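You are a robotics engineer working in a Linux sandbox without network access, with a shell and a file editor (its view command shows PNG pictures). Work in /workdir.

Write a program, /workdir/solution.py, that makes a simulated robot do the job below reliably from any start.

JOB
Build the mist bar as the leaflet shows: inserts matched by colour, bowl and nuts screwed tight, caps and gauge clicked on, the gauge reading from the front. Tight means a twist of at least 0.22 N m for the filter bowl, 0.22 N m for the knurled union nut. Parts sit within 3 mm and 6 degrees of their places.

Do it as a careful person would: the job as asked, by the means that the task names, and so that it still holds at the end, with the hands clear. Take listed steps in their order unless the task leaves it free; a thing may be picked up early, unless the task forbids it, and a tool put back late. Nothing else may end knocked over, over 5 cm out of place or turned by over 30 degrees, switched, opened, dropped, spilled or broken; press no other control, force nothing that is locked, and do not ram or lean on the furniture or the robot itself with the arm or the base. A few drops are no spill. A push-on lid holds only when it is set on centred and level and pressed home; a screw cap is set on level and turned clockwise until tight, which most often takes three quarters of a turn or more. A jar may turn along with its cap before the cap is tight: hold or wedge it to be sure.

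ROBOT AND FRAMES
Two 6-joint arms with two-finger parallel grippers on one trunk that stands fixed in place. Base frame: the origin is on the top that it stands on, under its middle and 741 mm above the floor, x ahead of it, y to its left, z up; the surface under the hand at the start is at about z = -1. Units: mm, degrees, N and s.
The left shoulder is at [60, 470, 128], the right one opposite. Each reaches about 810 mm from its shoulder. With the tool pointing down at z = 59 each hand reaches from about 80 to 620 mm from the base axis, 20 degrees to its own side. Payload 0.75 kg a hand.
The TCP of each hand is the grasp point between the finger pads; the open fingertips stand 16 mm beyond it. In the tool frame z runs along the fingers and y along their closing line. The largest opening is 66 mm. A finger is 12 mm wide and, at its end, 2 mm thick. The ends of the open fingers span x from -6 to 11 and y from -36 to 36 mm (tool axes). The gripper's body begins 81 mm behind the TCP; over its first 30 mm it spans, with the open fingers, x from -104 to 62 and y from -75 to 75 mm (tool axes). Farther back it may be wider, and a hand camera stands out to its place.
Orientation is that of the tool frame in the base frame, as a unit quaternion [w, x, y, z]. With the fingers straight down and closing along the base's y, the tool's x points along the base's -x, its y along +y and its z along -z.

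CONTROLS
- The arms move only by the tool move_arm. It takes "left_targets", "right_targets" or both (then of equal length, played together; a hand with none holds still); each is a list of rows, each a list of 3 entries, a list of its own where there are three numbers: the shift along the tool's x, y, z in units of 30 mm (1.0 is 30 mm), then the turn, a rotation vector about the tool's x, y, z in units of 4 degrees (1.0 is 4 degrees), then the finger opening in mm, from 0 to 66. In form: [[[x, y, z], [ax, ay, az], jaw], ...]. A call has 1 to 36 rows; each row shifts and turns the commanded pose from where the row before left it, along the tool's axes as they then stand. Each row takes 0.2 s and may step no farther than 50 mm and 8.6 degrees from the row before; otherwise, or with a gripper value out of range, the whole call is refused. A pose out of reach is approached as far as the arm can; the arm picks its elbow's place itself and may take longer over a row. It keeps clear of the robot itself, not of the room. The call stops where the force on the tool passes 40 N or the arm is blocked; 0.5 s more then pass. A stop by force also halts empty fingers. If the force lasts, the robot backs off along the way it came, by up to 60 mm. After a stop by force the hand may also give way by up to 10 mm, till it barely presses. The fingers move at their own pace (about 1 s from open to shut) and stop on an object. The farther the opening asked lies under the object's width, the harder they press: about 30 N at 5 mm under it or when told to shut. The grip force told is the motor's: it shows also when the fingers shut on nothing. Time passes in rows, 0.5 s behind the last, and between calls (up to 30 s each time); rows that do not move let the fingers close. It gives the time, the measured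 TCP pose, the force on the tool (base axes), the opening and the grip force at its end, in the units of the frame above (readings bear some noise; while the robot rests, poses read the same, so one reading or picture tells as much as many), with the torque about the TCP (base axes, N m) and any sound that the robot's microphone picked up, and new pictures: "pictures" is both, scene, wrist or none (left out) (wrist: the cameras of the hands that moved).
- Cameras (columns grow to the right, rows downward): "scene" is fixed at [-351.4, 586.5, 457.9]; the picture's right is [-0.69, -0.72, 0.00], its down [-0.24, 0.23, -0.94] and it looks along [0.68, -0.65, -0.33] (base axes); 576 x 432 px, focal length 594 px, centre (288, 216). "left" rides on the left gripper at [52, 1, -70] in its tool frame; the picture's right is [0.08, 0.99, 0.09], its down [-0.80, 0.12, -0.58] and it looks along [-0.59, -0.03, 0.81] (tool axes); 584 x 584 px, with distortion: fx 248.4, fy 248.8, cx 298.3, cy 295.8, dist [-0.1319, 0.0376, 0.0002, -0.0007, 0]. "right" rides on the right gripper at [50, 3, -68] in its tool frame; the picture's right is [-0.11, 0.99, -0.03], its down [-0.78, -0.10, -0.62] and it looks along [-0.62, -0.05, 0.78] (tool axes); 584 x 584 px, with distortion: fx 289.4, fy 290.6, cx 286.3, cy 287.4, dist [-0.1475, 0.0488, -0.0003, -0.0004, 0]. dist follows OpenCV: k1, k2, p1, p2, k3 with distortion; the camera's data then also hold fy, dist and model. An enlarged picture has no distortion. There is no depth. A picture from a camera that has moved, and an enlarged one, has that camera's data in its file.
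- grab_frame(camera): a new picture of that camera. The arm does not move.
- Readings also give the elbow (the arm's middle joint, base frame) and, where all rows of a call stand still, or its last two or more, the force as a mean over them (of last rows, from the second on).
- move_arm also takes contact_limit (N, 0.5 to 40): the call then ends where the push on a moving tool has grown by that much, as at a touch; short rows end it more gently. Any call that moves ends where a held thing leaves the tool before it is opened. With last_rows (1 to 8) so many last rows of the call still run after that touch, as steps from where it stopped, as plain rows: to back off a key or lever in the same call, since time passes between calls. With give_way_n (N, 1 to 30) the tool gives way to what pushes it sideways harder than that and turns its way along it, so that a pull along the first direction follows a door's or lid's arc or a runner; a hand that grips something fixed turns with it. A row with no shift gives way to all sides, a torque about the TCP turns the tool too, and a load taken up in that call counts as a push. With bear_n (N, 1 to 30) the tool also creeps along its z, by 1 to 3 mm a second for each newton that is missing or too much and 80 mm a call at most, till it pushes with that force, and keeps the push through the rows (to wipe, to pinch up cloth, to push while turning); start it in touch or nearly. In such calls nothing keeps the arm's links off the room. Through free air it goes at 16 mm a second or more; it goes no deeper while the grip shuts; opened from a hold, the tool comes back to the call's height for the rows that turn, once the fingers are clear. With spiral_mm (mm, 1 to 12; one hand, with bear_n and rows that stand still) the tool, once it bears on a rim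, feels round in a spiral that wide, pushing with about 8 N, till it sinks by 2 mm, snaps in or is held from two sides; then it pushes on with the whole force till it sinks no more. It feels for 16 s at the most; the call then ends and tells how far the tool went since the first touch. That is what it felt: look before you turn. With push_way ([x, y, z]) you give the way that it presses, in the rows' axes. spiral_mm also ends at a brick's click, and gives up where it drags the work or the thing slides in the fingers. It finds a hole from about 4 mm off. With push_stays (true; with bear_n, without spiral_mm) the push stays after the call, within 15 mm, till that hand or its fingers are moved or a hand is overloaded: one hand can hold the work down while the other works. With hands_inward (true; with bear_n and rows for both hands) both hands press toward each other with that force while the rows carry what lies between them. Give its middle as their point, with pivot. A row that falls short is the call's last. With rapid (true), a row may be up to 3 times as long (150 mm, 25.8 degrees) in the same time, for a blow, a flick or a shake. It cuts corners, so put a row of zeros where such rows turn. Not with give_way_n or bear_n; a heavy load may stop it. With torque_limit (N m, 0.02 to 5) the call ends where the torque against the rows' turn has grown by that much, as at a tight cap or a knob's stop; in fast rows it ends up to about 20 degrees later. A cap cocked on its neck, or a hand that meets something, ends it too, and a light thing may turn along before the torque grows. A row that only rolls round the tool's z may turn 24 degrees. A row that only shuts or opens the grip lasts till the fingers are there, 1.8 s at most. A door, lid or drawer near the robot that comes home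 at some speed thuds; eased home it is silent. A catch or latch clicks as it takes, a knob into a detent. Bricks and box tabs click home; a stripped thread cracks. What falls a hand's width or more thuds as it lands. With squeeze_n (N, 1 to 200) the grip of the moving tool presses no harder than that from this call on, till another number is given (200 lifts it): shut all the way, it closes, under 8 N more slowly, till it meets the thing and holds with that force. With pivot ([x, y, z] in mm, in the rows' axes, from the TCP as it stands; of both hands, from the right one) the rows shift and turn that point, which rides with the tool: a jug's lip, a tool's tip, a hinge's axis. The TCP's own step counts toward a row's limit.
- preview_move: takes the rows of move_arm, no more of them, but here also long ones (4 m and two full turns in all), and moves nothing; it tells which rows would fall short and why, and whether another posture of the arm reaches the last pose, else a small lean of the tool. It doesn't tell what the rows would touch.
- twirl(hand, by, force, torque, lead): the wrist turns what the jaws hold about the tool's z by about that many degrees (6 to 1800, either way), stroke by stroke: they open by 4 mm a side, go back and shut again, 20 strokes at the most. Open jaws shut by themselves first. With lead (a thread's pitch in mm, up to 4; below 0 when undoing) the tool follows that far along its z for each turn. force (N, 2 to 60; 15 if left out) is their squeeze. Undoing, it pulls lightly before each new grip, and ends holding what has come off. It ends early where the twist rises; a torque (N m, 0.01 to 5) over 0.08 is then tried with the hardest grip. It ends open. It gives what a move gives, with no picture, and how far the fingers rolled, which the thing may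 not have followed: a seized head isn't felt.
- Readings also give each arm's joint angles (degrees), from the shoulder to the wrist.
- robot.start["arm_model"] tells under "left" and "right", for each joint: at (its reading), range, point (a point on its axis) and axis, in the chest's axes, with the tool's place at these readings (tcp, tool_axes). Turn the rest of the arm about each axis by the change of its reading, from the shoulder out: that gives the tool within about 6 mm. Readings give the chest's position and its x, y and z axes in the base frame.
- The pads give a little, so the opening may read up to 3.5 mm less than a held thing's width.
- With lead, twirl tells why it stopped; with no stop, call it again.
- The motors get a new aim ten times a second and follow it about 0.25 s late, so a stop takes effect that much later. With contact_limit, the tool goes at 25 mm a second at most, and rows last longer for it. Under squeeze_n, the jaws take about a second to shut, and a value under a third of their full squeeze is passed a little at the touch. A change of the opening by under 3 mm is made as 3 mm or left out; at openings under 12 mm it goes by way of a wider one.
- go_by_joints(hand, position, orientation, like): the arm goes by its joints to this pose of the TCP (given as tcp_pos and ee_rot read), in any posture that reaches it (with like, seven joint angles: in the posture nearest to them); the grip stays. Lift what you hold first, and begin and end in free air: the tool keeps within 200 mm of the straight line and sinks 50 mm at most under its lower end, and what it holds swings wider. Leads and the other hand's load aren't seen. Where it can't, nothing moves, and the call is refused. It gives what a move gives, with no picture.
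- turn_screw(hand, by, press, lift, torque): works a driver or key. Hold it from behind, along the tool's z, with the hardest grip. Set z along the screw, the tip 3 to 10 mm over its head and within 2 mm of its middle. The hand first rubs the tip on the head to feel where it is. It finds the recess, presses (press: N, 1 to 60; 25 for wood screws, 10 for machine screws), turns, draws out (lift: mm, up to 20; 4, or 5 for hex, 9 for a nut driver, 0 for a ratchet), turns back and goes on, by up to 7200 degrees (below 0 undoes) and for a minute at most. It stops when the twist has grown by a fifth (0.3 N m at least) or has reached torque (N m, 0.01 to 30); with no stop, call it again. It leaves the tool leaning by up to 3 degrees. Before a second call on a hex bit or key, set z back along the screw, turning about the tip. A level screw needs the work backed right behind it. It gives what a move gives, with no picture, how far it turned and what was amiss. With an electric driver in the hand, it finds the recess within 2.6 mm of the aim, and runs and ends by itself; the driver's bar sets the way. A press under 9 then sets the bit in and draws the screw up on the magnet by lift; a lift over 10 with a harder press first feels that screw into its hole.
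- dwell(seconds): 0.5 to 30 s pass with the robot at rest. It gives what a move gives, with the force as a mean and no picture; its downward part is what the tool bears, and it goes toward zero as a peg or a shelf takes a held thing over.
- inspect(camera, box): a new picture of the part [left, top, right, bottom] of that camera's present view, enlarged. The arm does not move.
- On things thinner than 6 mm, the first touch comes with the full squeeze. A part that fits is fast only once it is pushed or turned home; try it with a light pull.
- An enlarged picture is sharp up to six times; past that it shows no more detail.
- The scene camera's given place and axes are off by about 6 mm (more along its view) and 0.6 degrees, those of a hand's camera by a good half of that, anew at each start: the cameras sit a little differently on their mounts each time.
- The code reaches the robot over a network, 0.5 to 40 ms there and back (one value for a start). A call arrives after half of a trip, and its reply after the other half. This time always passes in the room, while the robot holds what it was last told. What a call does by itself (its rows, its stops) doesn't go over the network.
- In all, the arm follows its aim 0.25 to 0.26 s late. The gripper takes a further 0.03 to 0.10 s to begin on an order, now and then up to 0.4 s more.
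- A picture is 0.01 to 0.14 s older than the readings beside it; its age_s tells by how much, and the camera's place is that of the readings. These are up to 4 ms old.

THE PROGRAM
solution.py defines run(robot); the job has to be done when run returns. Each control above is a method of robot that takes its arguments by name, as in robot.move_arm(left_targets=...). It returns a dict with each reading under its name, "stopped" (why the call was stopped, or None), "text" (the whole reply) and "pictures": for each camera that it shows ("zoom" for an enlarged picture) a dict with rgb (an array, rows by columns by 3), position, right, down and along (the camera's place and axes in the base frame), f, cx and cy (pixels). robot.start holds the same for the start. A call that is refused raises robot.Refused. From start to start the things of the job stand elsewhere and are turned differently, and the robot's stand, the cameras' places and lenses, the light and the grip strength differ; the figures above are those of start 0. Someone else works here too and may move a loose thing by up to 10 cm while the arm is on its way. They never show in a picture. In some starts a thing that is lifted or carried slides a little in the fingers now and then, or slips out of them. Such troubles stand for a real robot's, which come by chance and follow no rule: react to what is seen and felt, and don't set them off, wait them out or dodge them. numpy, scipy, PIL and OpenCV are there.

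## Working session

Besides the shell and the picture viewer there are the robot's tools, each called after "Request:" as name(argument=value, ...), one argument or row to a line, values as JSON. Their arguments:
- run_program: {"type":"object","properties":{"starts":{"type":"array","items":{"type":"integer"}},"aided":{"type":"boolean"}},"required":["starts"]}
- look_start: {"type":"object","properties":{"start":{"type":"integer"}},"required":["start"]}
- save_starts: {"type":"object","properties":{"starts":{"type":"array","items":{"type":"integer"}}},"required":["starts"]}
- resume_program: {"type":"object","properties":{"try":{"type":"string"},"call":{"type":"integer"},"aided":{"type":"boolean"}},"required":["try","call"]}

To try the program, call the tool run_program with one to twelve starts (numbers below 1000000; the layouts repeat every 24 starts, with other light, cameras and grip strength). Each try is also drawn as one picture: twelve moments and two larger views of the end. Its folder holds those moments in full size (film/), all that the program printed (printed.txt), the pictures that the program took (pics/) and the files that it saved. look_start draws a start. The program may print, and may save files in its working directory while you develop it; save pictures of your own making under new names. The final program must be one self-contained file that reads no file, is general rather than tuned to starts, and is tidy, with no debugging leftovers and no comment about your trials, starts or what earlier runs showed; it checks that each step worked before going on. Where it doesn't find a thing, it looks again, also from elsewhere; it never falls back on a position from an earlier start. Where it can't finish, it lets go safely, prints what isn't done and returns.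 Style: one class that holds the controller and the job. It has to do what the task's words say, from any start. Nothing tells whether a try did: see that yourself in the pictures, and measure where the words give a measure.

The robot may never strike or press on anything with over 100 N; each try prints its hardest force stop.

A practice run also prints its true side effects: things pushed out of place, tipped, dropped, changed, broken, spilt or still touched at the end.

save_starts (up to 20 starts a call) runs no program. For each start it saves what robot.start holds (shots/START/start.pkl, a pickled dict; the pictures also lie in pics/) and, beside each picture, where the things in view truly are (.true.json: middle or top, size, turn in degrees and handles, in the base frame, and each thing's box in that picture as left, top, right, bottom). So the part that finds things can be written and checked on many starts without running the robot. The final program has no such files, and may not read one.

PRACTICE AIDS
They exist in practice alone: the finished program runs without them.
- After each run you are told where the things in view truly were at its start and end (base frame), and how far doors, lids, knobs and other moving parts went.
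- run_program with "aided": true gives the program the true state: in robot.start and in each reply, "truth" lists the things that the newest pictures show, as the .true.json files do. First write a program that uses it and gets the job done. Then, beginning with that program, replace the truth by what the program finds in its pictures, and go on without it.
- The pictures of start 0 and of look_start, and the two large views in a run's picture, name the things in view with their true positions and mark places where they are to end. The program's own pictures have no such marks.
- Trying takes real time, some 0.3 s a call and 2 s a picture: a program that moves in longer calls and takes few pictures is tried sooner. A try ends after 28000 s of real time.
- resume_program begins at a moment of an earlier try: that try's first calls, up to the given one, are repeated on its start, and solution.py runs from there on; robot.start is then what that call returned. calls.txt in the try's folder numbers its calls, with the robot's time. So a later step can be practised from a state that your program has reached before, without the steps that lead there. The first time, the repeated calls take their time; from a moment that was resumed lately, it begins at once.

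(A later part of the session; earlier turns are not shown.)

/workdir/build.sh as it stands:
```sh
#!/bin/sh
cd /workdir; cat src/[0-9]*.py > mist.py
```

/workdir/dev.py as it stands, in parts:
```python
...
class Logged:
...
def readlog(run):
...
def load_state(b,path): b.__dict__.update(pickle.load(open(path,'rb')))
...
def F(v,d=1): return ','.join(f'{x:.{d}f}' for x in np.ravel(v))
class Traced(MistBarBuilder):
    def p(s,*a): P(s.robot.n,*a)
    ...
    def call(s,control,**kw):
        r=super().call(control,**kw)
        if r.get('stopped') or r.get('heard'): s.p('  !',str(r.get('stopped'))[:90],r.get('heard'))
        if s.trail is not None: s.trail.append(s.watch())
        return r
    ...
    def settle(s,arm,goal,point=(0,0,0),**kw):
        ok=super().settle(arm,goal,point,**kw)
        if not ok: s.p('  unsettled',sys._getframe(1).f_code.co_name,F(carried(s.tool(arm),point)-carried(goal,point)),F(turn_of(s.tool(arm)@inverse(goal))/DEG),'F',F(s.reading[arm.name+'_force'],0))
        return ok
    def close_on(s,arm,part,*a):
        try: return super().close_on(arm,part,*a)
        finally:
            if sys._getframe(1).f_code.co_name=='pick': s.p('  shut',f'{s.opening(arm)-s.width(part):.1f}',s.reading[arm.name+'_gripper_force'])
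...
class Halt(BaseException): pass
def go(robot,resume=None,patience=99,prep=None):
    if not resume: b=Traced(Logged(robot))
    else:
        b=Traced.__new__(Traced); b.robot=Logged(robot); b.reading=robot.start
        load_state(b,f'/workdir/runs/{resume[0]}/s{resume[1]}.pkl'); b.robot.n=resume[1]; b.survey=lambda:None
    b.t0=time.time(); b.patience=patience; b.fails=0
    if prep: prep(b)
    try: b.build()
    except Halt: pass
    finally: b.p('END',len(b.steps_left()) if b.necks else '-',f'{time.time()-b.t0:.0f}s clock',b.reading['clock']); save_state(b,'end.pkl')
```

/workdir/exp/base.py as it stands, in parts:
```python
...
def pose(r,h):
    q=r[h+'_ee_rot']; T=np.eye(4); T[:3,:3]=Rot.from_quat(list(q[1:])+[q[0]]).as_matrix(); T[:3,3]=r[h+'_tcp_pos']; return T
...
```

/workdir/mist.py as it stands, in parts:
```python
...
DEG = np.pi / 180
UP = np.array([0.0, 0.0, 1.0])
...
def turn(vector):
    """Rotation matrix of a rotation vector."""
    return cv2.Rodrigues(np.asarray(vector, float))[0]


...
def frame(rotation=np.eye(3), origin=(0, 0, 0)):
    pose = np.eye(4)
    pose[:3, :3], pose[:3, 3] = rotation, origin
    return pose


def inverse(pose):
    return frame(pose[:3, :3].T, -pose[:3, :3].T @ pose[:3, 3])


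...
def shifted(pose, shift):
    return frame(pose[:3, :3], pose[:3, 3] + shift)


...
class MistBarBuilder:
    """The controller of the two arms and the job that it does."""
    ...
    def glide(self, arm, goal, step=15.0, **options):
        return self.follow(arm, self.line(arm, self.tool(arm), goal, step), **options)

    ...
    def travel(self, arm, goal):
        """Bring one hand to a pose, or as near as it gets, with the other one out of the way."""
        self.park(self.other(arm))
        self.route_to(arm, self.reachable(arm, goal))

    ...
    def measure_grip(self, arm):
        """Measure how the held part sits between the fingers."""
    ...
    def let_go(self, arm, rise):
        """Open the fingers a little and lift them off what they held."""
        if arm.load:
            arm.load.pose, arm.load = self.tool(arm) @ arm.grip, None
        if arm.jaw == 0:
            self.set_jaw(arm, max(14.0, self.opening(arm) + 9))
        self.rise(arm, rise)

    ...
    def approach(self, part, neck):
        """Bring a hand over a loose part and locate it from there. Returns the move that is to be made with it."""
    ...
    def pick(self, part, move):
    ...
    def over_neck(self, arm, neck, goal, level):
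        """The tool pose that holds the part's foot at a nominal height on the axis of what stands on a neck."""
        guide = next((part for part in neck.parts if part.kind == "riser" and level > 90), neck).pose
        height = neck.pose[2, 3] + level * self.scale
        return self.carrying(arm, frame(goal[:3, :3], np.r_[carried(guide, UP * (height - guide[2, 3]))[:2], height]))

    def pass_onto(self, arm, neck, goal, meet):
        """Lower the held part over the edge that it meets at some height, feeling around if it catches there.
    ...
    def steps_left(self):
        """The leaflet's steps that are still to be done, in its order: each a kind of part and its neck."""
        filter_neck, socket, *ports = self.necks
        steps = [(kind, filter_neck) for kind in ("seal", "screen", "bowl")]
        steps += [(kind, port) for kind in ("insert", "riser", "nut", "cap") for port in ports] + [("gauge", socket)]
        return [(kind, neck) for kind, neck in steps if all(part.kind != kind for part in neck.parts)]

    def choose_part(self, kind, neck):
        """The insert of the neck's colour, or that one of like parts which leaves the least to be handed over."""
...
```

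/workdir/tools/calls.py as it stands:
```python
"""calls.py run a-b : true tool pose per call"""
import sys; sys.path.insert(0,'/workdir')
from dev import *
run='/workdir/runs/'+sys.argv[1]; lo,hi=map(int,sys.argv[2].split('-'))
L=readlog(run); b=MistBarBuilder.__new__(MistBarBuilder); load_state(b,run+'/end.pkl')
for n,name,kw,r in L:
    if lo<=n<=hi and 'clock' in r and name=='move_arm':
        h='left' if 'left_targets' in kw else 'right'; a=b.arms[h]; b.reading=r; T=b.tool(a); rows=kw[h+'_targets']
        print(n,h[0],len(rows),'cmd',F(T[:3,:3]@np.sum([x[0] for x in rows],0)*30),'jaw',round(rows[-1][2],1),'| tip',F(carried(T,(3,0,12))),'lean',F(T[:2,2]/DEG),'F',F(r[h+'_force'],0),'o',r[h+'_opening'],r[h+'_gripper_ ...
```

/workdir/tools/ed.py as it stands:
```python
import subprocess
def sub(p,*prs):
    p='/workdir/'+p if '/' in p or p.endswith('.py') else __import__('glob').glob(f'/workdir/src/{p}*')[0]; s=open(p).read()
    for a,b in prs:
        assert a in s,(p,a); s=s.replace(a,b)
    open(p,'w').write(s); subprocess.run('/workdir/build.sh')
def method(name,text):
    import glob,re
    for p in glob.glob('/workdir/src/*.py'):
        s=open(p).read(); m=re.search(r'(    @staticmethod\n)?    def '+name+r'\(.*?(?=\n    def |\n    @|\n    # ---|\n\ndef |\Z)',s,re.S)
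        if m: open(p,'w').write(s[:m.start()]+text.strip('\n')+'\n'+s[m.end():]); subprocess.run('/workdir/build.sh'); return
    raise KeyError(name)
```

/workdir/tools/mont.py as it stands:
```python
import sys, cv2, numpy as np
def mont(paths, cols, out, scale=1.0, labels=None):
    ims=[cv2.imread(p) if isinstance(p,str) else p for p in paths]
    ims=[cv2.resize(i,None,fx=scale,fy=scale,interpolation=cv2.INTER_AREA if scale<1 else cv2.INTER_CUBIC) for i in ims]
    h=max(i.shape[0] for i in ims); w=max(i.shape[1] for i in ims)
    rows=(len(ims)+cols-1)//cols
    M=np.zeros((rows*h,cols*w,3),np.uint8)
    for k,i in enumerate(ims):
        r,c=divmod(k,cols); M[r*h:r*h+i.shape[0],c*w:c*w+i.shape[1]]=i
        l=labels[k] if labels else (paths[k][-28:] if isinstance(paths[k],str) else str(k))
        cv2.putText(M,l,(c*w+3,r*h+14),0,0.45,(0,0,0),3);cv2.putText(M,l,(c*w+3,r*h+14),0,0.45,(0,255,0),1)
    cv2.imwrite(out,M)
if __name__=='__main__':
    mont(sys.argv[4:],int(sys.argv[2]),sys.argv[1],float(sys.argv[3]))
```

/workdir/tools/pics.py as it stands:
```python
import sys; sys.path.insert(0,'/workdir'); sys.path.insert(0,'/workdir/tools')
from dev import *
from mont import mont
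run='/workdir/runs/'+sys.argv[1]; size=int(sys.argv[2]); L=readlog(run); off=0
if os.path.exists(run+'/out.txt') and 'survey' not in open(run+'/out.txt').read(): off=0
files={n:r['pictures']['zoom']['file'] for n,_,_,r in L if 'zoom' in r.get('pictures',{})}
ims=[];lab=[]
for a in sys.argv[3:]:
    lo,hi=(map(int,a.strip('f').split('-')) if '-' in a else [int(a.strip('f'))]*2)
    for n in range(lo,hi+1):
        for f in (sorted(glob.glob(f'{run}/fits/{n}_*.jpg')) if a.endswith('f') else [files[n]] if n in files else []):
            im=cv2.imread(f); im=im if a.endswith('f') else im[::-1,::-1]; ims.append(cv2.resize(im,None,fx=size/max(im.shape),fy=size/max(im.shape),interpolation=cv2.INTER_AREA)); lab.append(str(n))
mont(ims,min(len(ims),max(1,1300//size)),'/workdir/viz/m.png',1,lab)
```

```bash
cd /workdir && cat runs/036_start8/out.txt
```

```text
wig 0 joint 0
   0 1 3 3 3 4 19 28 33 40 38 38 40 37 36 36 35 22 15 6 6 -13 -24 -28 -37 -37 -37
   1 0 6 8 8 11 14 14 18 15 15 15 17 16 16 16 16 18 18 15 15 14 14 13 14 14 14
   2 0 5 3 3 4 1 1 0 4 9 9 23 29 29 29 32 32 30 32 32 43 63 65 72 72 72
   3 0 1 1 1 2 -1 -8 -5 -6 10 10 11 12 12 12 11 11 11 11 11 9 11 11 11 11 11
   4 -0 1 2 2 -0 -19 -19 -22 -25 -30 -30 -20 -23 -23 -23 -23 -19 -20 -18 -18 -58 -78 -78 -82 -82 -82
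wig 0 joint 3
   0 -6 -6 -6 -6 -6 -19 -19 -19 -19 -19 -19 -19 -20 -20 -17 -18 -18 -18 -18 -18 -18 -23 -24 -24 -24 -24
   3 -1 -1 -1 -1 -1 44 44 44 44 44 44 44 43 43 34 33 33 33 33 33 33 34 -9 -9 -9 -9
   4 1 1 0 0 1 0 0 0 0 4 4 4 4 4 5 5 5 5 5 5 5 3 5 10 10 10
wig 0 joint 4
   0 0 0 -1 -4 -3 -3 -3 -3 -3 -1 -3 -3 -3 -3 -3 -2 -2 -2 -2 1 4 4 4 4 4 5
   1 0 0 0 1 2 2 2 2 2 -2 -2 -2 -2 -2 3 3 3 3 3 4 4 4 4 3 4 6
   2 0 0 -0 0 -1 -1 -1 -1 -1 -0 -0 -0 -0 -0 -11 -11 -11 -11 -11 -11 -11 -11 -11 -12 -13 -4
   3 0 0 -0 -12 -28 -28 -28 -28 -28 -16 -17 -17 -17 -17 -17 -17 -17 -17 -17 -39 -40 -40 -40 -40 -40 -38
   4 0 0 -0 15 30 30 30 30 30 65 65 65 65 65 75 75 75 75 75 47 47 47 47 47 47 -45
wig 0 joint 2
   0 -0 -2 -2 -2 -2 2 2 2 4 4 4 4 4 4 -0 -3 -3 -3 -2 -1 -1 -1 -2 -1 -3 -3
   2 6 9 6 23 35 38 38 38 43 43 44 44 44 43 43 43 43 43 13 13 13 3 -1 -3 -2 -2
   3 -0 -1 -1 -2 -2 4 4 4 5 5 5 5 5 5 9 19 19 19 19 19 19 20 19 -0 10 10
   4 0 -4 -0 -8 -8 -0 -0 -0 1 1 1 1 1 5 20 21 21 21 27 27 27 26 29 12 13 13
wig 1 joint 0
   0 4 3 1 13 33 31 34 49 54 56 55 55 50 54 53 42 39 26 26 24 20 2 -2 -4 -31 -31
   2 -25 -25 -25 -24 -25 -27 -27 -27 -37 -38 -37 -38 -35 -36 -41 -38 -39 -40 -39 -38 -41 -39 -38 -38 -39 -39
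   3 1 11 21 11 1 11 13 -0 11 11 18 18 10 -10 -22 10 5 1 -9 -9 -10 -9 -10 -9 -0 -11
   4 8 9 8 -9 9 8 8 -1 9 9 9 15 -24 -14 -16 -14 1 -6 -5 -15 -15 -16 -4 -4 -17 -17
wig 1 joint 3
   0 -8 -7 -2 -2 -9 -10 -8 -9 -8 -10 -8 -8 -11 -10 -3 1 -2 -2 -4 -5 -3 -3 -5 -6 -4 -7
   1 -1 2 -3 -5 -2 -0 -4 -2 -3 -4 -1 -1 -4 -3 -2 -3 -2 2 1 3 0 3 4 2 2 1
   2 1 -0 -1 2 -3 -6 2 -3 15 17 13 11 -6 -7 -10 -9 -10 -18 -15 -18 -16 -21 -13 -10 -15 -11
   3 22 21 29 41 50 48 49 60 60 80 82 70 69 69 34 40 49 18 24 17 12 3 -9 -21 -31 -41
   4 1 -7 34 25 17 26 14 6 -8 25 28 6 39 39 38 38 33 13 13 23 25 23 22 24 23 24
wig 1 joint 4
   2 13 10 11 7 10 9 10 12 9 8 8 8 9 8 11 14 10 12 9 9 9 14 14 9 9 9
   3 -11 -0 -6 -1 0 -1 0 2 1 9 10 1 0 10 11 11 21 21 1 10 11 13 22 0 11 10
   4 -4 0 22 9 21 37 27 66 58 51 46 46 41 36 32 29 32 28 10 10 4 -2 -2 -24 -24 -24
wig 1 joint 2
   0 2 1 4 10 3 6 9 8 6 3 4 9 6 8 9 5 7 7 4 3 4 -1 2 -0 1 1
   1 0 -6 -6 -6 -3 0 -1 -3 0 4 1 -2 -2 -5 -5 -4 -2 -3 -3 -4 -4 -5 1 -1 -6 -5
   2 -0 7 7 7 23 25 26 26 63 94 96 97 88 64 64 46 42 31 31 -6 -6 -15 -25 -23 -16 -46
   3 1 1 -6 -20 -18 -1 -20 -21 -16 -7 -7 -10 -0 -0 0 -11 -12 -11 0 2 2 11 -10 1 1 11
   4 -11 -21 -21 -6 -33 -24 -24 -7 -19 -52 -52 -34 -19 -18 -18 -5 -11 -7 -7 3 3 3 -8 -11 -18 -10
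```

```bash
cd /workdir && python - <<'E'
import sys; sys.path.insert(0,'tools')
from ed import *
sub('dev.py',("""def go(robot,resume=None,patience=99,prep=None):
    if not resume: b=Traced(Logged(robot))
    else:
        b=Traced.__new__(Traced); b.robot=Logged(robot); b.reading=robot.start
        load_state(b,f'/workdir/runs/{resume[0]}/s{resume[1]}.pkl'); b.robot.n=resume[1]; b.survey=lambda:None
""","""def revive(robot,run,call):
    b=Traced.__new__(Traced); b.robot=Logged(robot); b.reading=robot.start; b.t0=time.time(); b.patience=99; b.fails=0
    load_state(b,f'/workdir/runs/{run}/s{call}.pkl'); b.robot.n=call; b.survey=lambda:None
    if 'clock' not in b.reading: b.call('dwell',seconds=0.5)
    return b
def near_truth(b,arm,place,r=40):
    T=b.robot.grab_frame(camera=arm.name).get('truth'); T=T if isinstance(T,list) else sum(T.values(),[])
    return ' '.join(f"{t['name'].split()[-1]}:{F(t['centre'],0)}" for t in T if 'centre' in t and np.linalg.norm(np.array(t['centre'][:2])-place[:2])<r)
def go(robot,resume=None,patience=99,prep=None):
    b=revive(robot,*resume) if resume else Traced(Logged(robot))
"""))
E
cat > solution.py <<'E'
import sys; sys.path.insert(0,'/workdir')
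from dev import *
def run(robot):
    b=revive(robot,'034_start8',666); kind,neck=b.steps_left()[0]; part=b.choose_part(kind,neck)
    move=b.approach(part,neck); b.pick(part,move); arm,goal=move.arm,move.goal
    b.travel(arm,b.over_neck(arm,neck,goal,160)); b.measure_grip(arm)
    b.glide(arm,b.over_neck(arm,neck,goal,147))
    b.pass_onto(arm,neck,goal,135); b.pass_onto(arm,neck,goal,110)
    for L in (100,72,72,72,66,66,66,85,85,85,100,100,72,72):
        t=b.over_neck(arm,neck,goal,L); b.glide(arm,t,6); b.settle(arm,t,arm.grip[:3,3],across=1.0,along=2,tries=3)
        off=(b.tool(arm)@arm.grip)[:3,3]-neck.pose[:3,3]
        b.let_go(arm,0); b.p('L',L,'off',F(off),near_truth(b,arm,neck.pose[:3,3]))
        part.pose=shifted(goal,neck.pose[:3,3]+UP*60*b.scale-goal[:3,3])
        tool=part.pose@inverse(move.grip)
        b.glide(arm,tool,7); b.settle(arm,tool,(0,0,12),across=.8,along=1,tries=5); b.close_on(arm,part)
        arm.load,arm.grip=part,inverse(b.tool(arm))@part.pose; arm.grip[1,3]=0
        b.p('   regrip',near_truth(b,arm,neck.pose[:3,3]))
    b.let_go(arm,80)
E
```

```text
(no output)
```

Request:
resume_program(
  try="034_start8",
  call=666,
  aided=true,
)

```text
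start 8: the program ran to its end; ended at 1082 s after 161 calls; force stops 0; side effects: the hand isn't clear of mb riser1; picture: runs/037_start8/film.png
truly, at the start (base frame, mm): filter seal middle [299.0, 279.0, 22.0], turned -73.0 degrees; filter screen middle [22.0, 155.0, 28.0], turned -39.0 degrees; flow insert middle [171.0, -364.0, 22.0], turned 145.0 degrees; riser tube middle [384.0, 32.0, 33.0], turned -137.0 degrees; flow insert middle [135.0, -251.0, 22.0], turned -126.0 degrees; riser tube middle [100.0, -89.0, 33.0], turned 147.0 degrees; flow insert middle [162.0, -304.0, 22.0], turned 117.0 degrees; riser tube middle [394.0, -327.0, 33.0], turned -133.0 degrees; filter bowl middle [440.0, 415.0, 22.0], turned 109.0 degrees; pressure gauge middle [388.0, 201.0, 35.0], turned 74.0 degrees; knurled union nut middle [281.0, -233.0, 17.0], turned 166.0 degrees; mist cap middle [199.0, -237.0, 18.0], turned -116.0 degrees; knurled union nut middle [267.0, -290.0, 17.0], turned -74.0 degrees; mist cap middle [225.0, -294.0, 18.0], turned -27.0 degrees; knurled union nut middle [280.0, -349.0, 17.0], turned -82.0 degrees; mist cap middle [218.0, -360.0, 18.0], turned -26.0 degrees
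truly, at the end (base frame, mm): filter seal middle [235.0, 171.0, 52.0], turned -93.0 degrees; riser tube middle [225.0, 39.0, 100.0], turned -155.0 degrees; flow insert middle [220.0, -25.0, 64.0], turned -140.0 degrees; riser tube middle [220.0, -25.0, 100.0], turned 108.0 degrees; riser tube middle [215.0, -88.0, 100.0], turned -82.0 degrees; filter bowl middle [235.0, 170.0, 87.0], turned -10.0 degrees; pressure gauge middle [388.0, 201.0, 35.0], turned 74.0 degrees; knurled union nut middle [225.0, 38.0, 63.0], turned -15.0 degrees; mist cap middle [197.0, -238.0, 18.0], turned -116.0 degrees; knurled union nut middle [266.0, -291.0, 17.0], turned -74.0 degrees; mist cap middle [224.0, -295.0, 18.0], turned -27.0 degrees; knurled union nut middle [220.0, -25.0, 70.0], turned -37.0 degrees; mist cap middle [217.0, -362.0, 18.0], turned -25.0 degrees; outlet parts board middle [246.0, -291.0, 8.0], turned -81.0 degrees; filter parts board middle [344.0, 241.0, 12.0], turned -86.0 degrees; leaflet middle [563.0, -58.0, 133.0], turned -91.0 degrees
```

```bash
cd /workdir && cut -c1-150 runs/037_start8/out.txt
```

```text
666   plan right 0  0s
668   locate nut 0.46 d 1.7,-0.1,-2.0 r 0.0,0.0 at 269.6,-347.8,7.4
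668   locate nut 0.22 d 3.0,0.1,-5.2 r 0.0,0.0 at 268.3,-348.4,31.1
673   shut -0.7 25.9
675   grip nut 0.51 d -0.1,0.2,0.4 r 0.2,-0.2 at 267.9,-348.6,50.8
677   grip nut 0.48 d -0.1,0.2,-0.3 r -0.4,0.0 at 212.9,-23.3,165.7
681   grip nut 0.49 d -0.1,0.2,0.2 r 0.0,-0.2 at 209.6,-22.7,138.6
688   press 10.3/-3 7.9/3 4.9/3 1.5/4 -0.4/2 -0.9/3 xy 0.1,-0.2
693   grip nut 0.54 d -0.0,0.3,-0.4 r -0.6,0.6 at 209.0,-22.3,113.7
697   press 10.1/2 1.4/3 -4.1/2 -4.2/1 xy 0.4,-0.4
700 L 100 off 0.4,-0.8,101.4 insert:220,-25,64 tube:220,-24,100 nut:220,-25,70
704    regrip insert:220,-25,64 tube:220,-24,100 nut:220,-25,70
709 L 72 off -0.1,0.8,75.3 insert:220,-25,64 tube:220,-25,100 nut:220,-25,70
714    regrip insert:220,-25,64 tube:220,-25,100 nut:220,-25,70
718   unsettled run 0.1,-0.1,-0.3 0.2,-0.1,-0.0 F 2,8,2
720 L 72 off 0.1,-0.1,73.5 insert:220,-25,64 tube:220,-25,100 nut:220,-25,70
724    regrip insert:220,-25,64 tube:220,-25,100 nut:220,-25,70
728 L 72 off 0.1,-0.9,71.9 insert:220,-25,64 tube:220,-25,100 nut:220,-25,70
732    regrip insert:220,-25,64 tube:220,-25,100 nut:220,-25,70
736   unsettled run 0.2,0.2,4.1 0.4,-0.1,-0.1 F -1,-1,1
738 L 66 off 0.2,0.2,71.7 insert:220,-25,64 tube:220,-24,100 nut:220,-25,70
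742    regrip insert:220,-25,64 tube:220,-24,100 nut:220,-25,70
746 L 66 off 0.4,0.4,69.1 insert:220,-25,64 tube:220,-25,100 nut:220,-25,70
750    regrip insert:220,-25,64 tube:220,-25,100 nut:220,-25,70
754 L 66 off -0.3,-0.3,67.6 insert:220,-25,64 tube:220,-25,100 nut:220,-25,70
759    regrip insert:220,-25,64 tube:220,-25,100 nut:220,-25,70
764 L 85 off 0.1,0.4,88.5 insert:220,-25,64 tube:220,-25,100 nut:220,-25,70
770   unsettled run -0.1,0.1,0.0 0.0,-0.0,-0.3 F -1,-1,-3
772    regrip insert:220,-25,64 tube:220,-25,100 nut:220,-25,70
776 L 85 off -0.0,-0.5,87.5 insert:220,-25,64 tube:220,-25,100 nut:220,-25,70
780    regrip insert:220,-25,64 tube:220,-25,100 nut:220,-25,70
784 L 85 off 0.7,-0.6,87.0 insert:220,-25,64 tube:220,-25,100 nut:220,-25,70
789    regrip insert:220,-25,64 tube:220,-25,100 nut:220,-25,70
793 L 100 off -0.4,0.2,103.1 insert:220,-25,64 tube:220,-26,100 nut:220,-25,70
797    regrip insert:220,-25,64 tube:220,-26,100 nut:220,-25,70
801 L 100 off 0.3,-0.1,103.5 insert:220,-25,64 tube:220,-25,100 nut:220,-25,70
806    regrip insert:220,-25,64 tube:220,-25,100 nut:220,-25,70
810 L 72 off -0.6,-0.7,75.5 insert:220,-25,64 tube:219,-26,100 nut:220,-25,70
816   unsettled run 0.2,0.0,-1.3 -0.1,-0.0,-0.0 F 2,4,-3
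818    regrip insert:220,-25,64 tube:219,-26,100 nut:220,-25,70
821 L 72 off -0.3,-0.0,72.4 insert:220,-25,64 tube:220,-25,100 nut:220,-25,70
825    regrip insert:220,-25,64 tube:220,-25,100 nut:220,-25,70
```

```bash
cd /workdir; for r in 1 3 8 12 13 14; do echo "== $r"; awk '/STEP screen/{exit} /STEP seal/{f=1} f' runs/034_start$r/out.txt | grep -E "STEP|press|fitted|grip|SETB" | tail -n +3 | head -8 | cut -c1-190; done; python tools/pics.py 034_start3 320 85-124f
```

```text
== 1
77   grip seal 0.64 d -0.2,-0.2,-0.2 r 0.0,-0.1 at 442.7,-113.0,107.3
82   grip seal 0.65 d -0.3,-0.0,-0.4 r -0.5,-0.2 at 417.9,-138.4,71.7
97   press 6.4/-1 4.8/4 4.5/3 2.0/4 1.0/4 0.5/-1 xy -0.5,-0.1
101   fitted seal 0.69 d -0.2,-0.1,-0.8 r 1.7,0.0 at 416.9,-138.3,66.1
131   press 24.1/-1 23.2/4 21.2/5 20.2/3 19.4/8 19.4/6 18.6/8 18.4/13 12.1/10 9.3/15 7.0/17 1.9/15 0.5/20 0.5/20 0.5/23 0.3/22 0.3/28 0.2/28 0.2/34 0.4/-2 xy -2.0,-1.9
134   fitted seal 0.61 d -0.5,0.0,0.5 r -0.7,-0.2 at 417.2,-137.8,46.0
== 3
79   grip seal 0.56 d -0.1,0.5,-0.4 r -0.0,0.4 at 269.3,13.4,92.5
84   grip seal 0.60 d -0.2,0.4,-0.0 r -0.1,-0.2 at 255.7,44.1,68.0
92   press 5.7/-0 3.1/-2 2.5/2 -1.5/6 -1.5/1 xy 0.8,0.2
96   fitted seal 0.64 d -0.3,0.5,-1.7 r 3.3,0.1 at 255.9,43.8,62.9
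121   press 22.8/0 22.1/3 18.1/4 15.1/8 15.0/7 12.4/7 9.7/10 6.8/8 5.0/9 3.0/9 2.1/13 1.8/17 1.3/17 1.0/20 0.3/26 -0.4/30 -0.7/1 xy -1.1,1.2
124   fitted seal 0.21 d -0.3,-1.2,1.7 r 1.7,-0.4 at 254.8,42.9,42.4
124 SETBACK RuntimeError("the seal isn't on its seat")
125 STEP seal 0 173s
== 8
89   grip seal 0.57 d -0.2,-0.0,-0.7 r -0.4,-0.1 at 246.0,141.3,106.9
92   grip seal 0.64 d -0.0,-0.2,-0.3 r -0.0,-0.2 at 224.2,173.3,71.8
108   press 5.8/0 4.2/5 1.8/4 1.0/6 1.0/5 0.5/6 1.0/-3 xy 0.1,-0.2
112   fitted seal 0.64 d -0.3,-0.2,-0.7 r 0.5,-0.1 at 224.7,173.6,67.9
134   press 23.5/4 21.3/4 19.6/5 18.2/7 18.0/9 16.7/11 16.5/12 16.2/13 15.1/19 15.0/19 11.3/18 8.5/20 4.8/20 2.9/21 -0.5/19 -1.7/18 -1.7/20 -1.9/31 -1.4/5 xy 0.2,0.7
137   fitted seal 0.62 d 0.4,0.3,-1.4 r -0.7,-0.2 at 224.8,174.1,47.8
== 12
95   grip seal 0.61 d -0.3,0.2,0.4 r -0.1,-0.3 at 96.7,-124.7,94.9
98   grip seal 0.60 d -0.2,0.5,-0.2 r -0.5,0.2 at 94.0,-160.4,65.3
103   press 5.6/-2 2.4/4 0.1/8 -0.1/-2 xy -0.1,0.8
107   fitted seal 0.68 d -0.2,0.0,-0.7 r 1.9,1.0 at 94.4,-160.4,61.1
130   press 23.0/-1 19.9/2 17.9/4 16.7/7 16.3/11 16.1/14 14.1/15 12.2/14 9.8/11 9.5/14 6.2/16 3.0/15 -0.1/15 -1.9/16 -1.8/24 -1.8/28 -1.8/29 -1.9/5 xy 0.1,-0.1
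133   fitted seal 0.61 d 1.4,-0.1,-1.4 r -1.6,-0.8 at 94.4,-161.8,42.8
== 13
91   grip seal 0.61 d 0.1,0.2,0.1 r -0.3,0.2 at 289.0,135.9,96.4
94   grip seal 0.61 d -0.1,0.2,0.0 r -0.4,-0.1 at 262.2,162.8,66.8
103   press 6.3/-5 5.7/5 2.5/4 1.0/7 0.7/8 0.9/-5 xy -0.6,-0.1
107   fitted seal 0.68 d -0.2,-0.0,-0.3 r 1.0,0.2 at 262.6,162.3,61.7
136   press 24.4/-5 22.3/3 21.9/5 18.8/4 18.0/11 17.5/12 15.2/12 13.6/13 12.1/13 10.3/15 8.7/13 6.9/12 5.1/13 3.5/14 1.7/14 0.3/13 0.1/14 -0.2/19 -0.3/20 -0.3/26 -0.3/28 -0.1/2 xy -0.0,0.4
139   fitted seal 0.63 d -0.3,0.2,-0.2 r -0.8,-0.3 at 262.9,162.2,42.3
== 14
85   grip seal 0.60 d -0.1,0.1,-0.2 r -0.2,0.1 at 309.5,141.7,111.0
88   grip seal 0.62 d -0.3,0.2,-0.0 r 0.1,-0.1 at 281.4,165.8,76.7
103   press 6.7/1 5.5/3 5.1/4 1.7/3 0.9/7 0.8/1 xy -0.3,0.5
107   fitted seal 0.63 d -0.1,0.0,-0.4 r 1.2,-0.3 at 281.5,166.5,71.9
129   press 23.3/3 21.0/4 19.4/6 18.2/9 18.0/8 17.9/11 16.3/14 13.4/10 11.4/12 7.3/12 3.4/6 -0.3/11 -0.4/20 -0.3/24 -0.2/21 -0.2/24 -0.2/28 -0.2/32 -0.4/6 xy -1.9,0.1
132   fitted seal 0.60 d -1.3,0.3,-2.2 r 4.0,-0.8 at 282.4,165.5,54.5
```

View /workdir/viz/m.png

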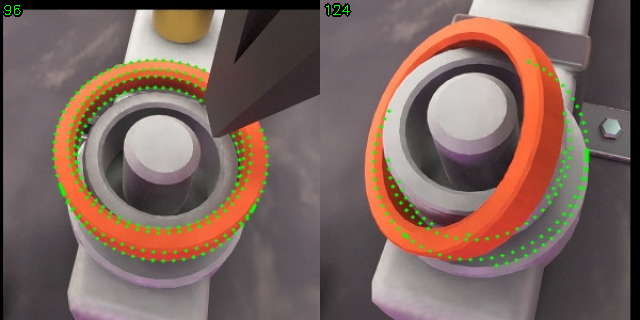

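```bash
cd /workdir && awk '/STEP gauge/{f=1} f' runs/034_start14/out.txt | head -19 | cut -c1-170; python tools/calls.py 034_start14 1146-1156; python tools/pics.py 034_start14 300 1140-1177f
```

```text
1134 STEP gauge 1 1337s
1134   plan left 0  0s
1137   locate gauge 0.60 d -0.1,-0.7,-0.5 r 0.0,0.0 at 252.3,254.1,10.4
1137   locate gauge 0.37 d -5.0,-1.1,-7.6 r 0.0,0.0 at 252.8,249.3,57.1
1137   needle True -48.9 off 11.5
1137   plan left 0  0s
1139   locate gauge 0.54 d -2.4,-0.0,0.3 r 0.0,0.0 at 252.8,256.5,10.1
1139   locate gauge 0.23 d -6.4,0.8,-10.6 r 0.0,0.0 at 252.6,260.5,60.6
1139   needle True 0.0 off 11.5
1147   unsettled reach_down 0.3,-1.0,0.5 -0.3,-0.1,0.1 F -0,-1,-1
1148   shut -2.1 32.7
1150   grip gauge 0.67 d 0.1,0.3,-1.0 r -1.2,-0.4 at 252.2,257.7,53.4
1150   needle True 0.5 off 11.2
1152   neck socket 0.60 d -0.1,-0.1,0.6 r 0.0,0.0 at 278.8,96.2,1.5
1153   grip gauge 0.45 d -0.2,0.2,2.5 r 0.5,-9.7 at 285.7,57.5,96.2
1153   needle True -18.7 off -18.1
1160   grip gauge 0.37 d -2.2,0.1,2.0 r -0.2,-3.0 at 279.4,92.7,66.9
1160   needle True -0.2 off -0.3
1173   press 14.8/-4 11.0/-3 9.8/2 8.4/1 7.9/4 4.5/2 2.6/9 0.5/4 -0.4/8 -0.7/8 -3.0/6 -3.1/-4 xy 0.4,-1.2
1146 l 1 cmd 1.4,-1.2,-1.3 jaw 63.7 | tip 253.1,255.8,39.6 lean 0.2,-0.1 F -2,3,-3 o 66.0 0.0  
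1147 l 1 cmd -1.4,1.8,-2.8 jaw 63.7 | tip 253.1,255.4,39.8 lean 0.1,-0.3 F -0,-1,-1 o 66.0 0.0  
1148 l 1 cmd 0.0,0.0,0.0 jaw 0.0 | tip 254.1,255.1,39.9 lean 0.2,-0.5 F -4,2,1 o 39.6 32.7  
1149 l 8 cmd 0.4,0.1,48.3 jaw 0.0 | tip 252.7,256.2,82.2 lean -0.1,-0.1 F -0,-0,-7 o 39.6 33.0  
1151 l 31 cmd -152.9,-33.0,37.6 jaw 0.0 | tip 285.3,62.2,127.1 lean -0.5,0.2 F 3,-1,5 o 39.4 31.6  
1154 l 7 cmd -9.8,34.8,-15.4 jaw 0.0 | tip 277.7,94.0,106.8 lean -5.0,9.7 F 1,-2,2 o 39.2 31.7  
1155 l 1 cmd 1.8,1.4,9.9 jaw 0.0 | tip 279.1,96.5,107.0 lean -5.3,10.0 F 4,-8,2 o 39.2 31.7  
1156 l 1 cmd -0.1,-1.5,2.0 jaw 0.0 | tip 279.1,96.5,107.0 lean -5.3,10.0 F 1,-2,-1 o 39.2 31.3  
```

View /workdir/viz/m.png

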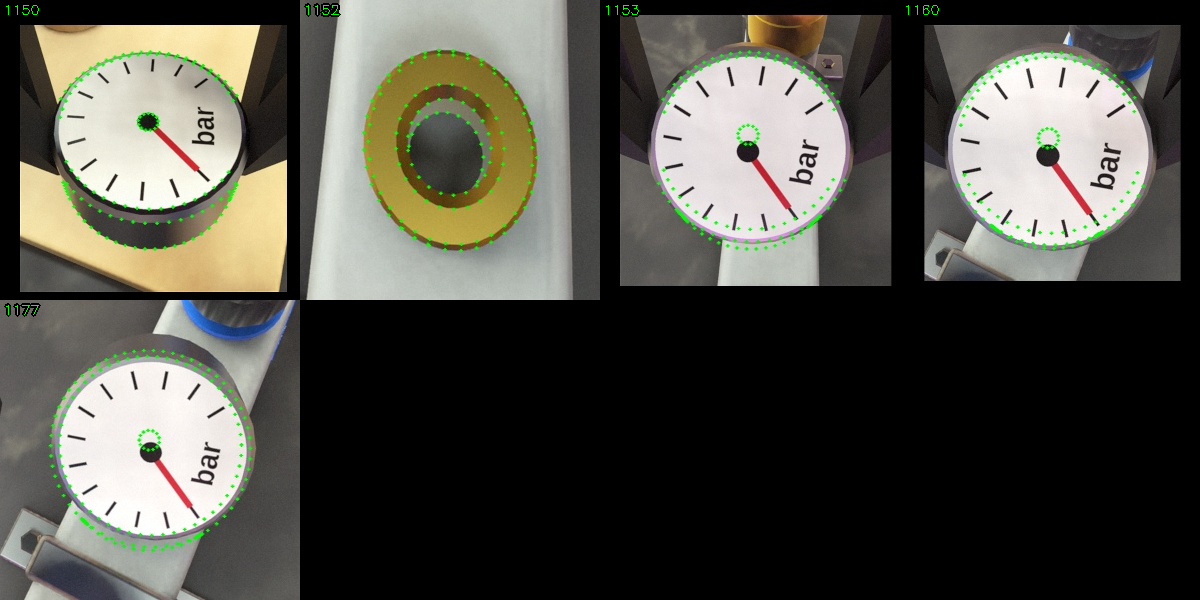

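```bash
cd /workdir && cat > tools/path.py <<'E'
import sys; sys.path.insert(0,'/workdir')
from dev import *
run='/workdir/runs/'+sys.argv[1]; n=int(sys.argv[2]); L={x[0]:x for x in readlog(run)}; kw=L[n][2]; h='left' if 'left_targets' in kw else 'right'
b=MistBarBuilder.__new__(MistBarBuilder); load_state(b,run+'/end.pkl'); m=n-1
while 'clock' not in L[m][3]: m-=1
b.reading=L[m][3]; T=b.tool(b.arms[h]); o=[]
for s,t,j in kw[h+'_targets']: T=T@frame(turn(np.array(t)*4*DEG),np.array(s)*30); o.append(F(T[:3,3],0))
print(' '.join(o))
E
python tools/path.py 034_start14 1151; for a in "13 328 350" "8 310 335" "12 280 325"; do set -- $a; echo == $1; awk -v a=$2 -v b=$3 '$1>=a && $1<=b' runs/034_start$1/out.txt | grep -v locate | cut -c1-130; done; python - <<'E'
import sys; sys.path.insert(0,'tools')
import subprocess,cv2,numpy as np
ims=[]
for r,a in (('034_start13','337-347'),('034_start8','322-333')):
    subprocess.run(['python','tools/pics.py',r,'215',a]); im=cv2.imread('viz/m.png'); ims.append(cv2.copyMakeBorder(im,0,0,0,1300-im.shape[1],0))
cv2.imwrite('viz/m.png',np.vstack(ims))
E
```

```text
255,258,110 255,257,149 253,261,188 256,253,190 259,245,192 262,237,194 265,228,196 268,220,198 271,212,199 273,204,200 275,195,201 277,187,202 279,179,202 281,170,203 282,162,203 284,154,203 285,145,203 286,137,202 286,128,202 287,120,201 287,112,200 287,104,199 287,95,197 287,87,196 286,79,194 286,71,192 285,63,190 285,60,161 285,60,138 284,61,126 284,61,126
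== 13
335   shut -1.1 21.6
337   grip insert 0.54 d 0.5,0.2,-0.4 r 0.7,-0.3 at 81.7,-277.6,46.9
339   neck port 0.53 d -0.1,-0.0,-0.1 r 0.0,0.0 at 233.8,30.6,-8.0
340   grip insert 0.54 d 0.3,-0.0,-0.4 r -0.0,-0.1 at 242.6,65.4,77.6
345   grip insert 0.16 d 0.5,0.1,3.7 r -0.3,0.2 at 233.3,29.2,57.5
346   grip insert 0.18 d -0.2,-0.1,8.1 r -1.5,-4.6 at 233.7,31.1,53.2
346 SETBACK RuntimeError("the insert can't be made out between the fingers")
349   grip insert 0.22 d -1.1,-0.4,-1.7 r 0.7,-17.5 at 331.7,-113.4,22.8
350   grip insert 0.26 d -6.8,-0.0,-0.4 r -1.6,-24.9 at 333.0,-106.0,22.2
== 8
310 STEP insert 2 396s
310   plan right 0  0s
320   shut -1.4 25.7
322   grip insert 0.58 d -0.0,0.5,0.3 r 0.0,-0.9 at 159.3,-364.7,50.2
324   neck port 0.55 d -0.4,-0.3,-0.1 r 0.0,0.0 at 215.1,40.6,-1.6
325   grip insert 0.59 d -0.1,0.1,0.1 r -0.1,-0.1 at 229.0,64.9,84.6
331   grip insert 0.15 d 1.1,0.7,0.6 r 0.4,8.4 at 213.9,37.5,67.2
332   grip insert 0.20 d 2.1,0.2,4.8 r -2.3,-5.6 at 214.5,39.9,62.9
332 SETBACK RuntimeError("the insert can't be made out between the fingers")
335   grip insert 0.14 d 0.3,0.2,-1.4 r 0.9,-11.6 at 319.8,-105.1,27.4
== 12
280   fitted bowl 0.61 d -0.1,0.1,0.9 r 0.0,-0.1 at 94.2,-160.8,50.2
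280   fitted bowl 0.60 d -0.1,0.1,0.1 r 0.0,0.0 at 94.2,-160.8,50.1
281 STEP insert 2 405s
281   plan left 0  0s
291   shut -1.0 21.8
293   grip insert 0.58 d -0.4,-0.1,0.0 r 0.2,-0.8 at 308.3,197.1,44.4
295   neck port 0.61 d -0.3,-0.2,1.1 r 0.0,0.0 at 125.0,-38.3,-5.8
296   grip insert 0.55 d -0.0,-0.2,4.6 r 0.1,0.0 at 135.7,-73.4,78.4
304   grip insert 0.52 d 0.1,0.2,0.5 r 0.0,0.2 at 126.0,-38.1,58.8
320   press 14.9/1 13.8/2 12.3/3 12.2/3 10.9/4 10.6/2 4.8/-0 2.1/4 0.7/4 -0.2/11 -0.2/11 -0.2/11 -0.6/14 -0.6/2 xy -0.4,-0.1
324   fitted insert 0.54 d 0.3,0.5,-0.7 r -0.0,-0.5 at 125.1,-38.2,44.8
324 STEP insert 3 442s
324   plan left 0  0s
```

View /workdir/viz/m.png

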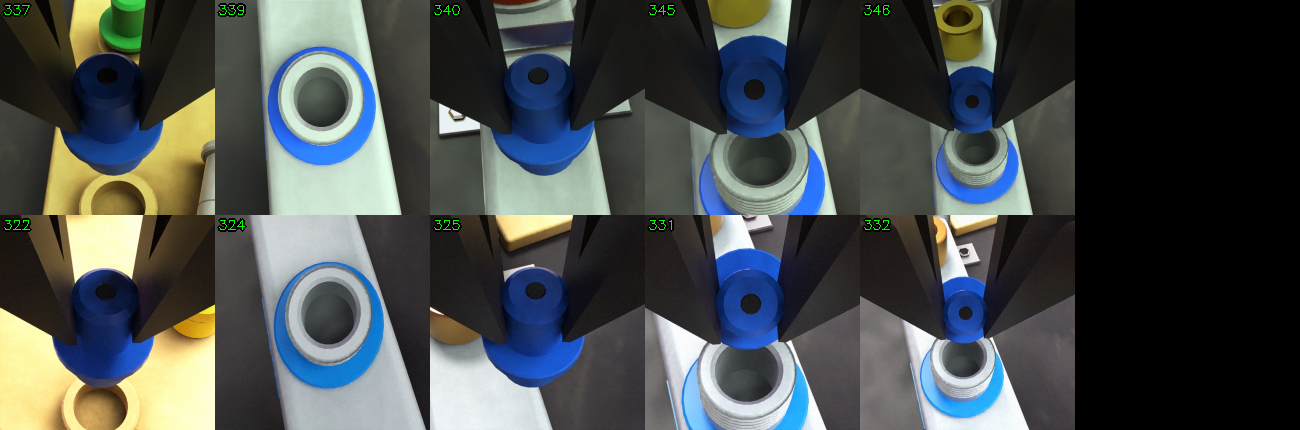

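```bash
cd /workdir && python tools/calls.py 034_start13 338-344; python tools/calls.py 034_start8 323-330; python tools/calls.py 034_start12 292-298;  python tools/ident.py 034_start13 338-342; python tools/path.py 034_start13 341; python tools/calls.py 034_start12 391-400; python tools/calls.py 034_start13 714-723
```

```text
338 r 15 cmd 199.7,321.8,18.2 jaw 0.0 | tip 242.9,65.7,98.3 lean -1.1,-0.3 F -6,-17,-4 o 11.2 21.1  
341 r 5 cmd -9.8,-35.3,-6.5 jaw 0.0 | tip 232.6,30.0,78.2 lean -1.6,-1.7 F 5,16,4 o 11.2 21.3  
342 r 1 cmd 1.7,0.2,10.8 jaw 0.0 | tip 233.6,29.7,84.6 lean -1.1,-1.0 F 5,15,1 o 11.2 21.7  
343 r 1 cmd 0.5,1.0,4.7 jaw 0.0 | tip 234.6,29.9,87.9 lean -0.7,-0.7 F 3,10,-0 o 11.2 20.9  
344 r 3 cmd -1.3,-0.4,-7.5 jaw 0.0 | tip 233.9,29.7,82.1 lean -0.8,-0.2 F 6,17,1 o 11.2 22.0  
323 r 16 cmd -19.8,450.9,11.1 jaw 0.0 | tip 229.3,65.4,106.3 lean -0.3,-1.1 F -6,-19,-4 o 10.6 26.2  
326 r 4 cmd -14.4,-24.4,-7.5 jaw 0.0 | tip 217.0,42.3,84.3 lean -0.5,-1.7 F 7,18,3 o 11.0 25.7  
327 r 1 cmd -1.6,-2.3,10.7 jaw 0.0 | tip 213.4,39.6,89.7 lean -1.0,-1.7 F 5,16,1 o 11.0 25.7  
328 r 1 cmd 3.9,2.1,5.9 jaw 0.0 | tip 213.4,39.8,93.0 lean -0.8,-1.3 F 2,8,-2 o 11.0 26.2  
329 r 1 cmd 2.2,1.2,2.1 jaw 0.0 | tip 214.7,40.4,95.2 lean -0.7,-0.9 F -0,6,-2 o 11.0 25.9  
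330 r 4 cmd -0.6,-1.8,-10.2 jaw 0.0 | tip 215.8,40.7,89.2 lean -0.5,-0.3 F 6,18,1 o 11.0 26.0  
292 l 8 cmd 1.4,-2.7,53.5 jaw 0.0 | tip 307.6,198.1,62.7 lean -0.3,0.4 F -1,-0,-6 o 10.6 21.3  
294 l 15 cmd -244.3,-227.2,21.1 jaw 0.0 | tip 135.5,-72.0,101.4 lean 0.7,0.6 F 1,-8,4 o 10.6 21.3  
297 l 5 cmd -11.7,34.7,-3.0 jaw 0.0 | tip 125.5,-37.1,80.9 lean 0.2,2.0 F 3,-16,0 o 10.6 21.2  
298 l 1 cmd -0.7,0.1,8.0 jaw 0.0 | tip 124.3,-36.9,88.7 lean 0.2,1.0 F 2,-12,0 o 10.6 21.6  
left resets [312, 759]
right resets [863, 984]
338 15 -12.96-12.78 -0.14 |  77.79 76.63 -0.58 | -116.39-115.48  2.02 |   0.71  0.98  0.57 |  40.01 39.74 -1.26
341  5  -0.27 -0.22 -0.09 | -14.82-12.28  1.96 |  28.99 26.82 -0.15 |  -0.15 -0.01  0.72 | -14.44-13.07  0.12
342  1  -0.06 -0.03 -0.07 |  -1.18 -0.95  2.19 |   0.01  0.45  0.28 |  -0.13 -0.20  0.65 |  -0.11 -0.31 -0.08
241,58,108 238,47,106 236,40,104 235,36,103 234,33,103
392 l 3 cmd 0.0,0.0,0.0 jaw 38.5 | tip 247.4,-44.8,92.0 lean 0.1,-0.4 F 1,-3,2 o 38.4 0.0  
393 l 5 cmd 1.1,3.1,-42.0 jaw 38.5 | tip 248.0,-42.5,56.5 lean -0.1,0.2 F 1,-5,4 o 38.4 0.1  
394 l 6 cmd 0.4,0.4,-25.4 jaw 38.5 | tip 247.6,-41.7,31.6 lean -0.1,0.2 F 2,-4,3 o 38.4 0.0  
395 l 1 cmd 1.4,-3.4,15.7 jaw 38.5 | tip 248.7,-41.8,32.5 lean -0.1,0.1 F -4,10,-3 o 38.4 0.1  
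396 l 1 cmd -1.2,-1.5,2.7 jaw 38.5 | tip 248.7,-41.8,32.7 lean -0.1,0.2 F -0,2,-2 o 38.4 0.1  
397 l 1 cmd -0.5,-0.8,1.0 jaw 38.5 | tip 249.3,-43.9,32.8 lean 0.1,-0.4 F 5,-14,1 o 38.4 0.0  
398 l 1 cmd -1.9,3.1,-1.5 jaw 38.5 | tip 247.3,-43.0,31.4 lean 0.1,-0.0 F 6,-13,-0 o 38.4 0.1  
399 l 1 cmd 2.1,0.1,3.3 jaw 38.5 | tip 246.5,-40.4,31.0 lean -0.1,0.7 F -1,4,-3 o 38.4 0.1  
400 l 10 cmd -1.3,0.3,60.0 jaw 38.5 | tip 245.7,-38.7,83.7 lean -0.4,1.4 F -1,2,-6 o 38.4 0.0  
714 r 10 cmd 2.3,-1.2,44.4 jaw 47.9 | tip 233.5,31.7,154.8 lean 0.3,-1.7 F -6,-16,-6 o 48.2 0.1  
715 r 35 cmd -0.5,-0.7,6.1 jaw 40.1 | tip 236.6,31.5,145.0 lean -0.2,-1.0 F -0,3,-2 o 40.0 0.1  
716 r 6 cmd -1.7,-0.1,-55.9 jaw 40.1 | tip 236.5,30.8,89.9 lean -0.1,-0.0 F 4,16,2 o 40.0 0.0  
717 r 6 cmd -1.4,-1.0,-42.3 jaw 40.1 | tip 237.8,29.7,67.4 lean 0.2,0.2 F 1,2,3 o 40.0 0.0  
718 r 1 cmd -1.0,1.3,-1.4 jaw 40.1 | tip 236.8,29.4,64.1 lean -0.1,-0.2 F -2,-4,2 o 40.0 0.1  
719 r 1 cmd 0.9,1.8,6.8 jaw 40.1 | tip 237.5,30.8,65.0 lean 0.0,0.1 F -4,-11,-2 o 40.0 0.0  
720 r 1 cmd -1.0,-1.4,5.7 jaw 40.1 | tip 237.0,30.0,63.1 lean 0.1,-0.1 F 3,12,1 o 40.0 0.0  
721 r 1 cmd 0.6,0.4,6.8 jaw 40.1 | tip 236.9,29.7,62.9 lean 0.1,-0.1 F 1,3,-4 o 40.0 0.1  
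722 r 1 cmd 0.4,0.3,2.2 jaw 40.1 | tip 235.2,29.1,62.9 lean -0.3,-0.3 F -1,2,-4 o 40.0 0.0  
723 r 10 cmd 2.2,-1.1,57.0 jaw 40.1 | tip 236.1,29.0,120.6 lean -0.3,-0.3 F -1,-1,-6 o 40.0 0.0  
```

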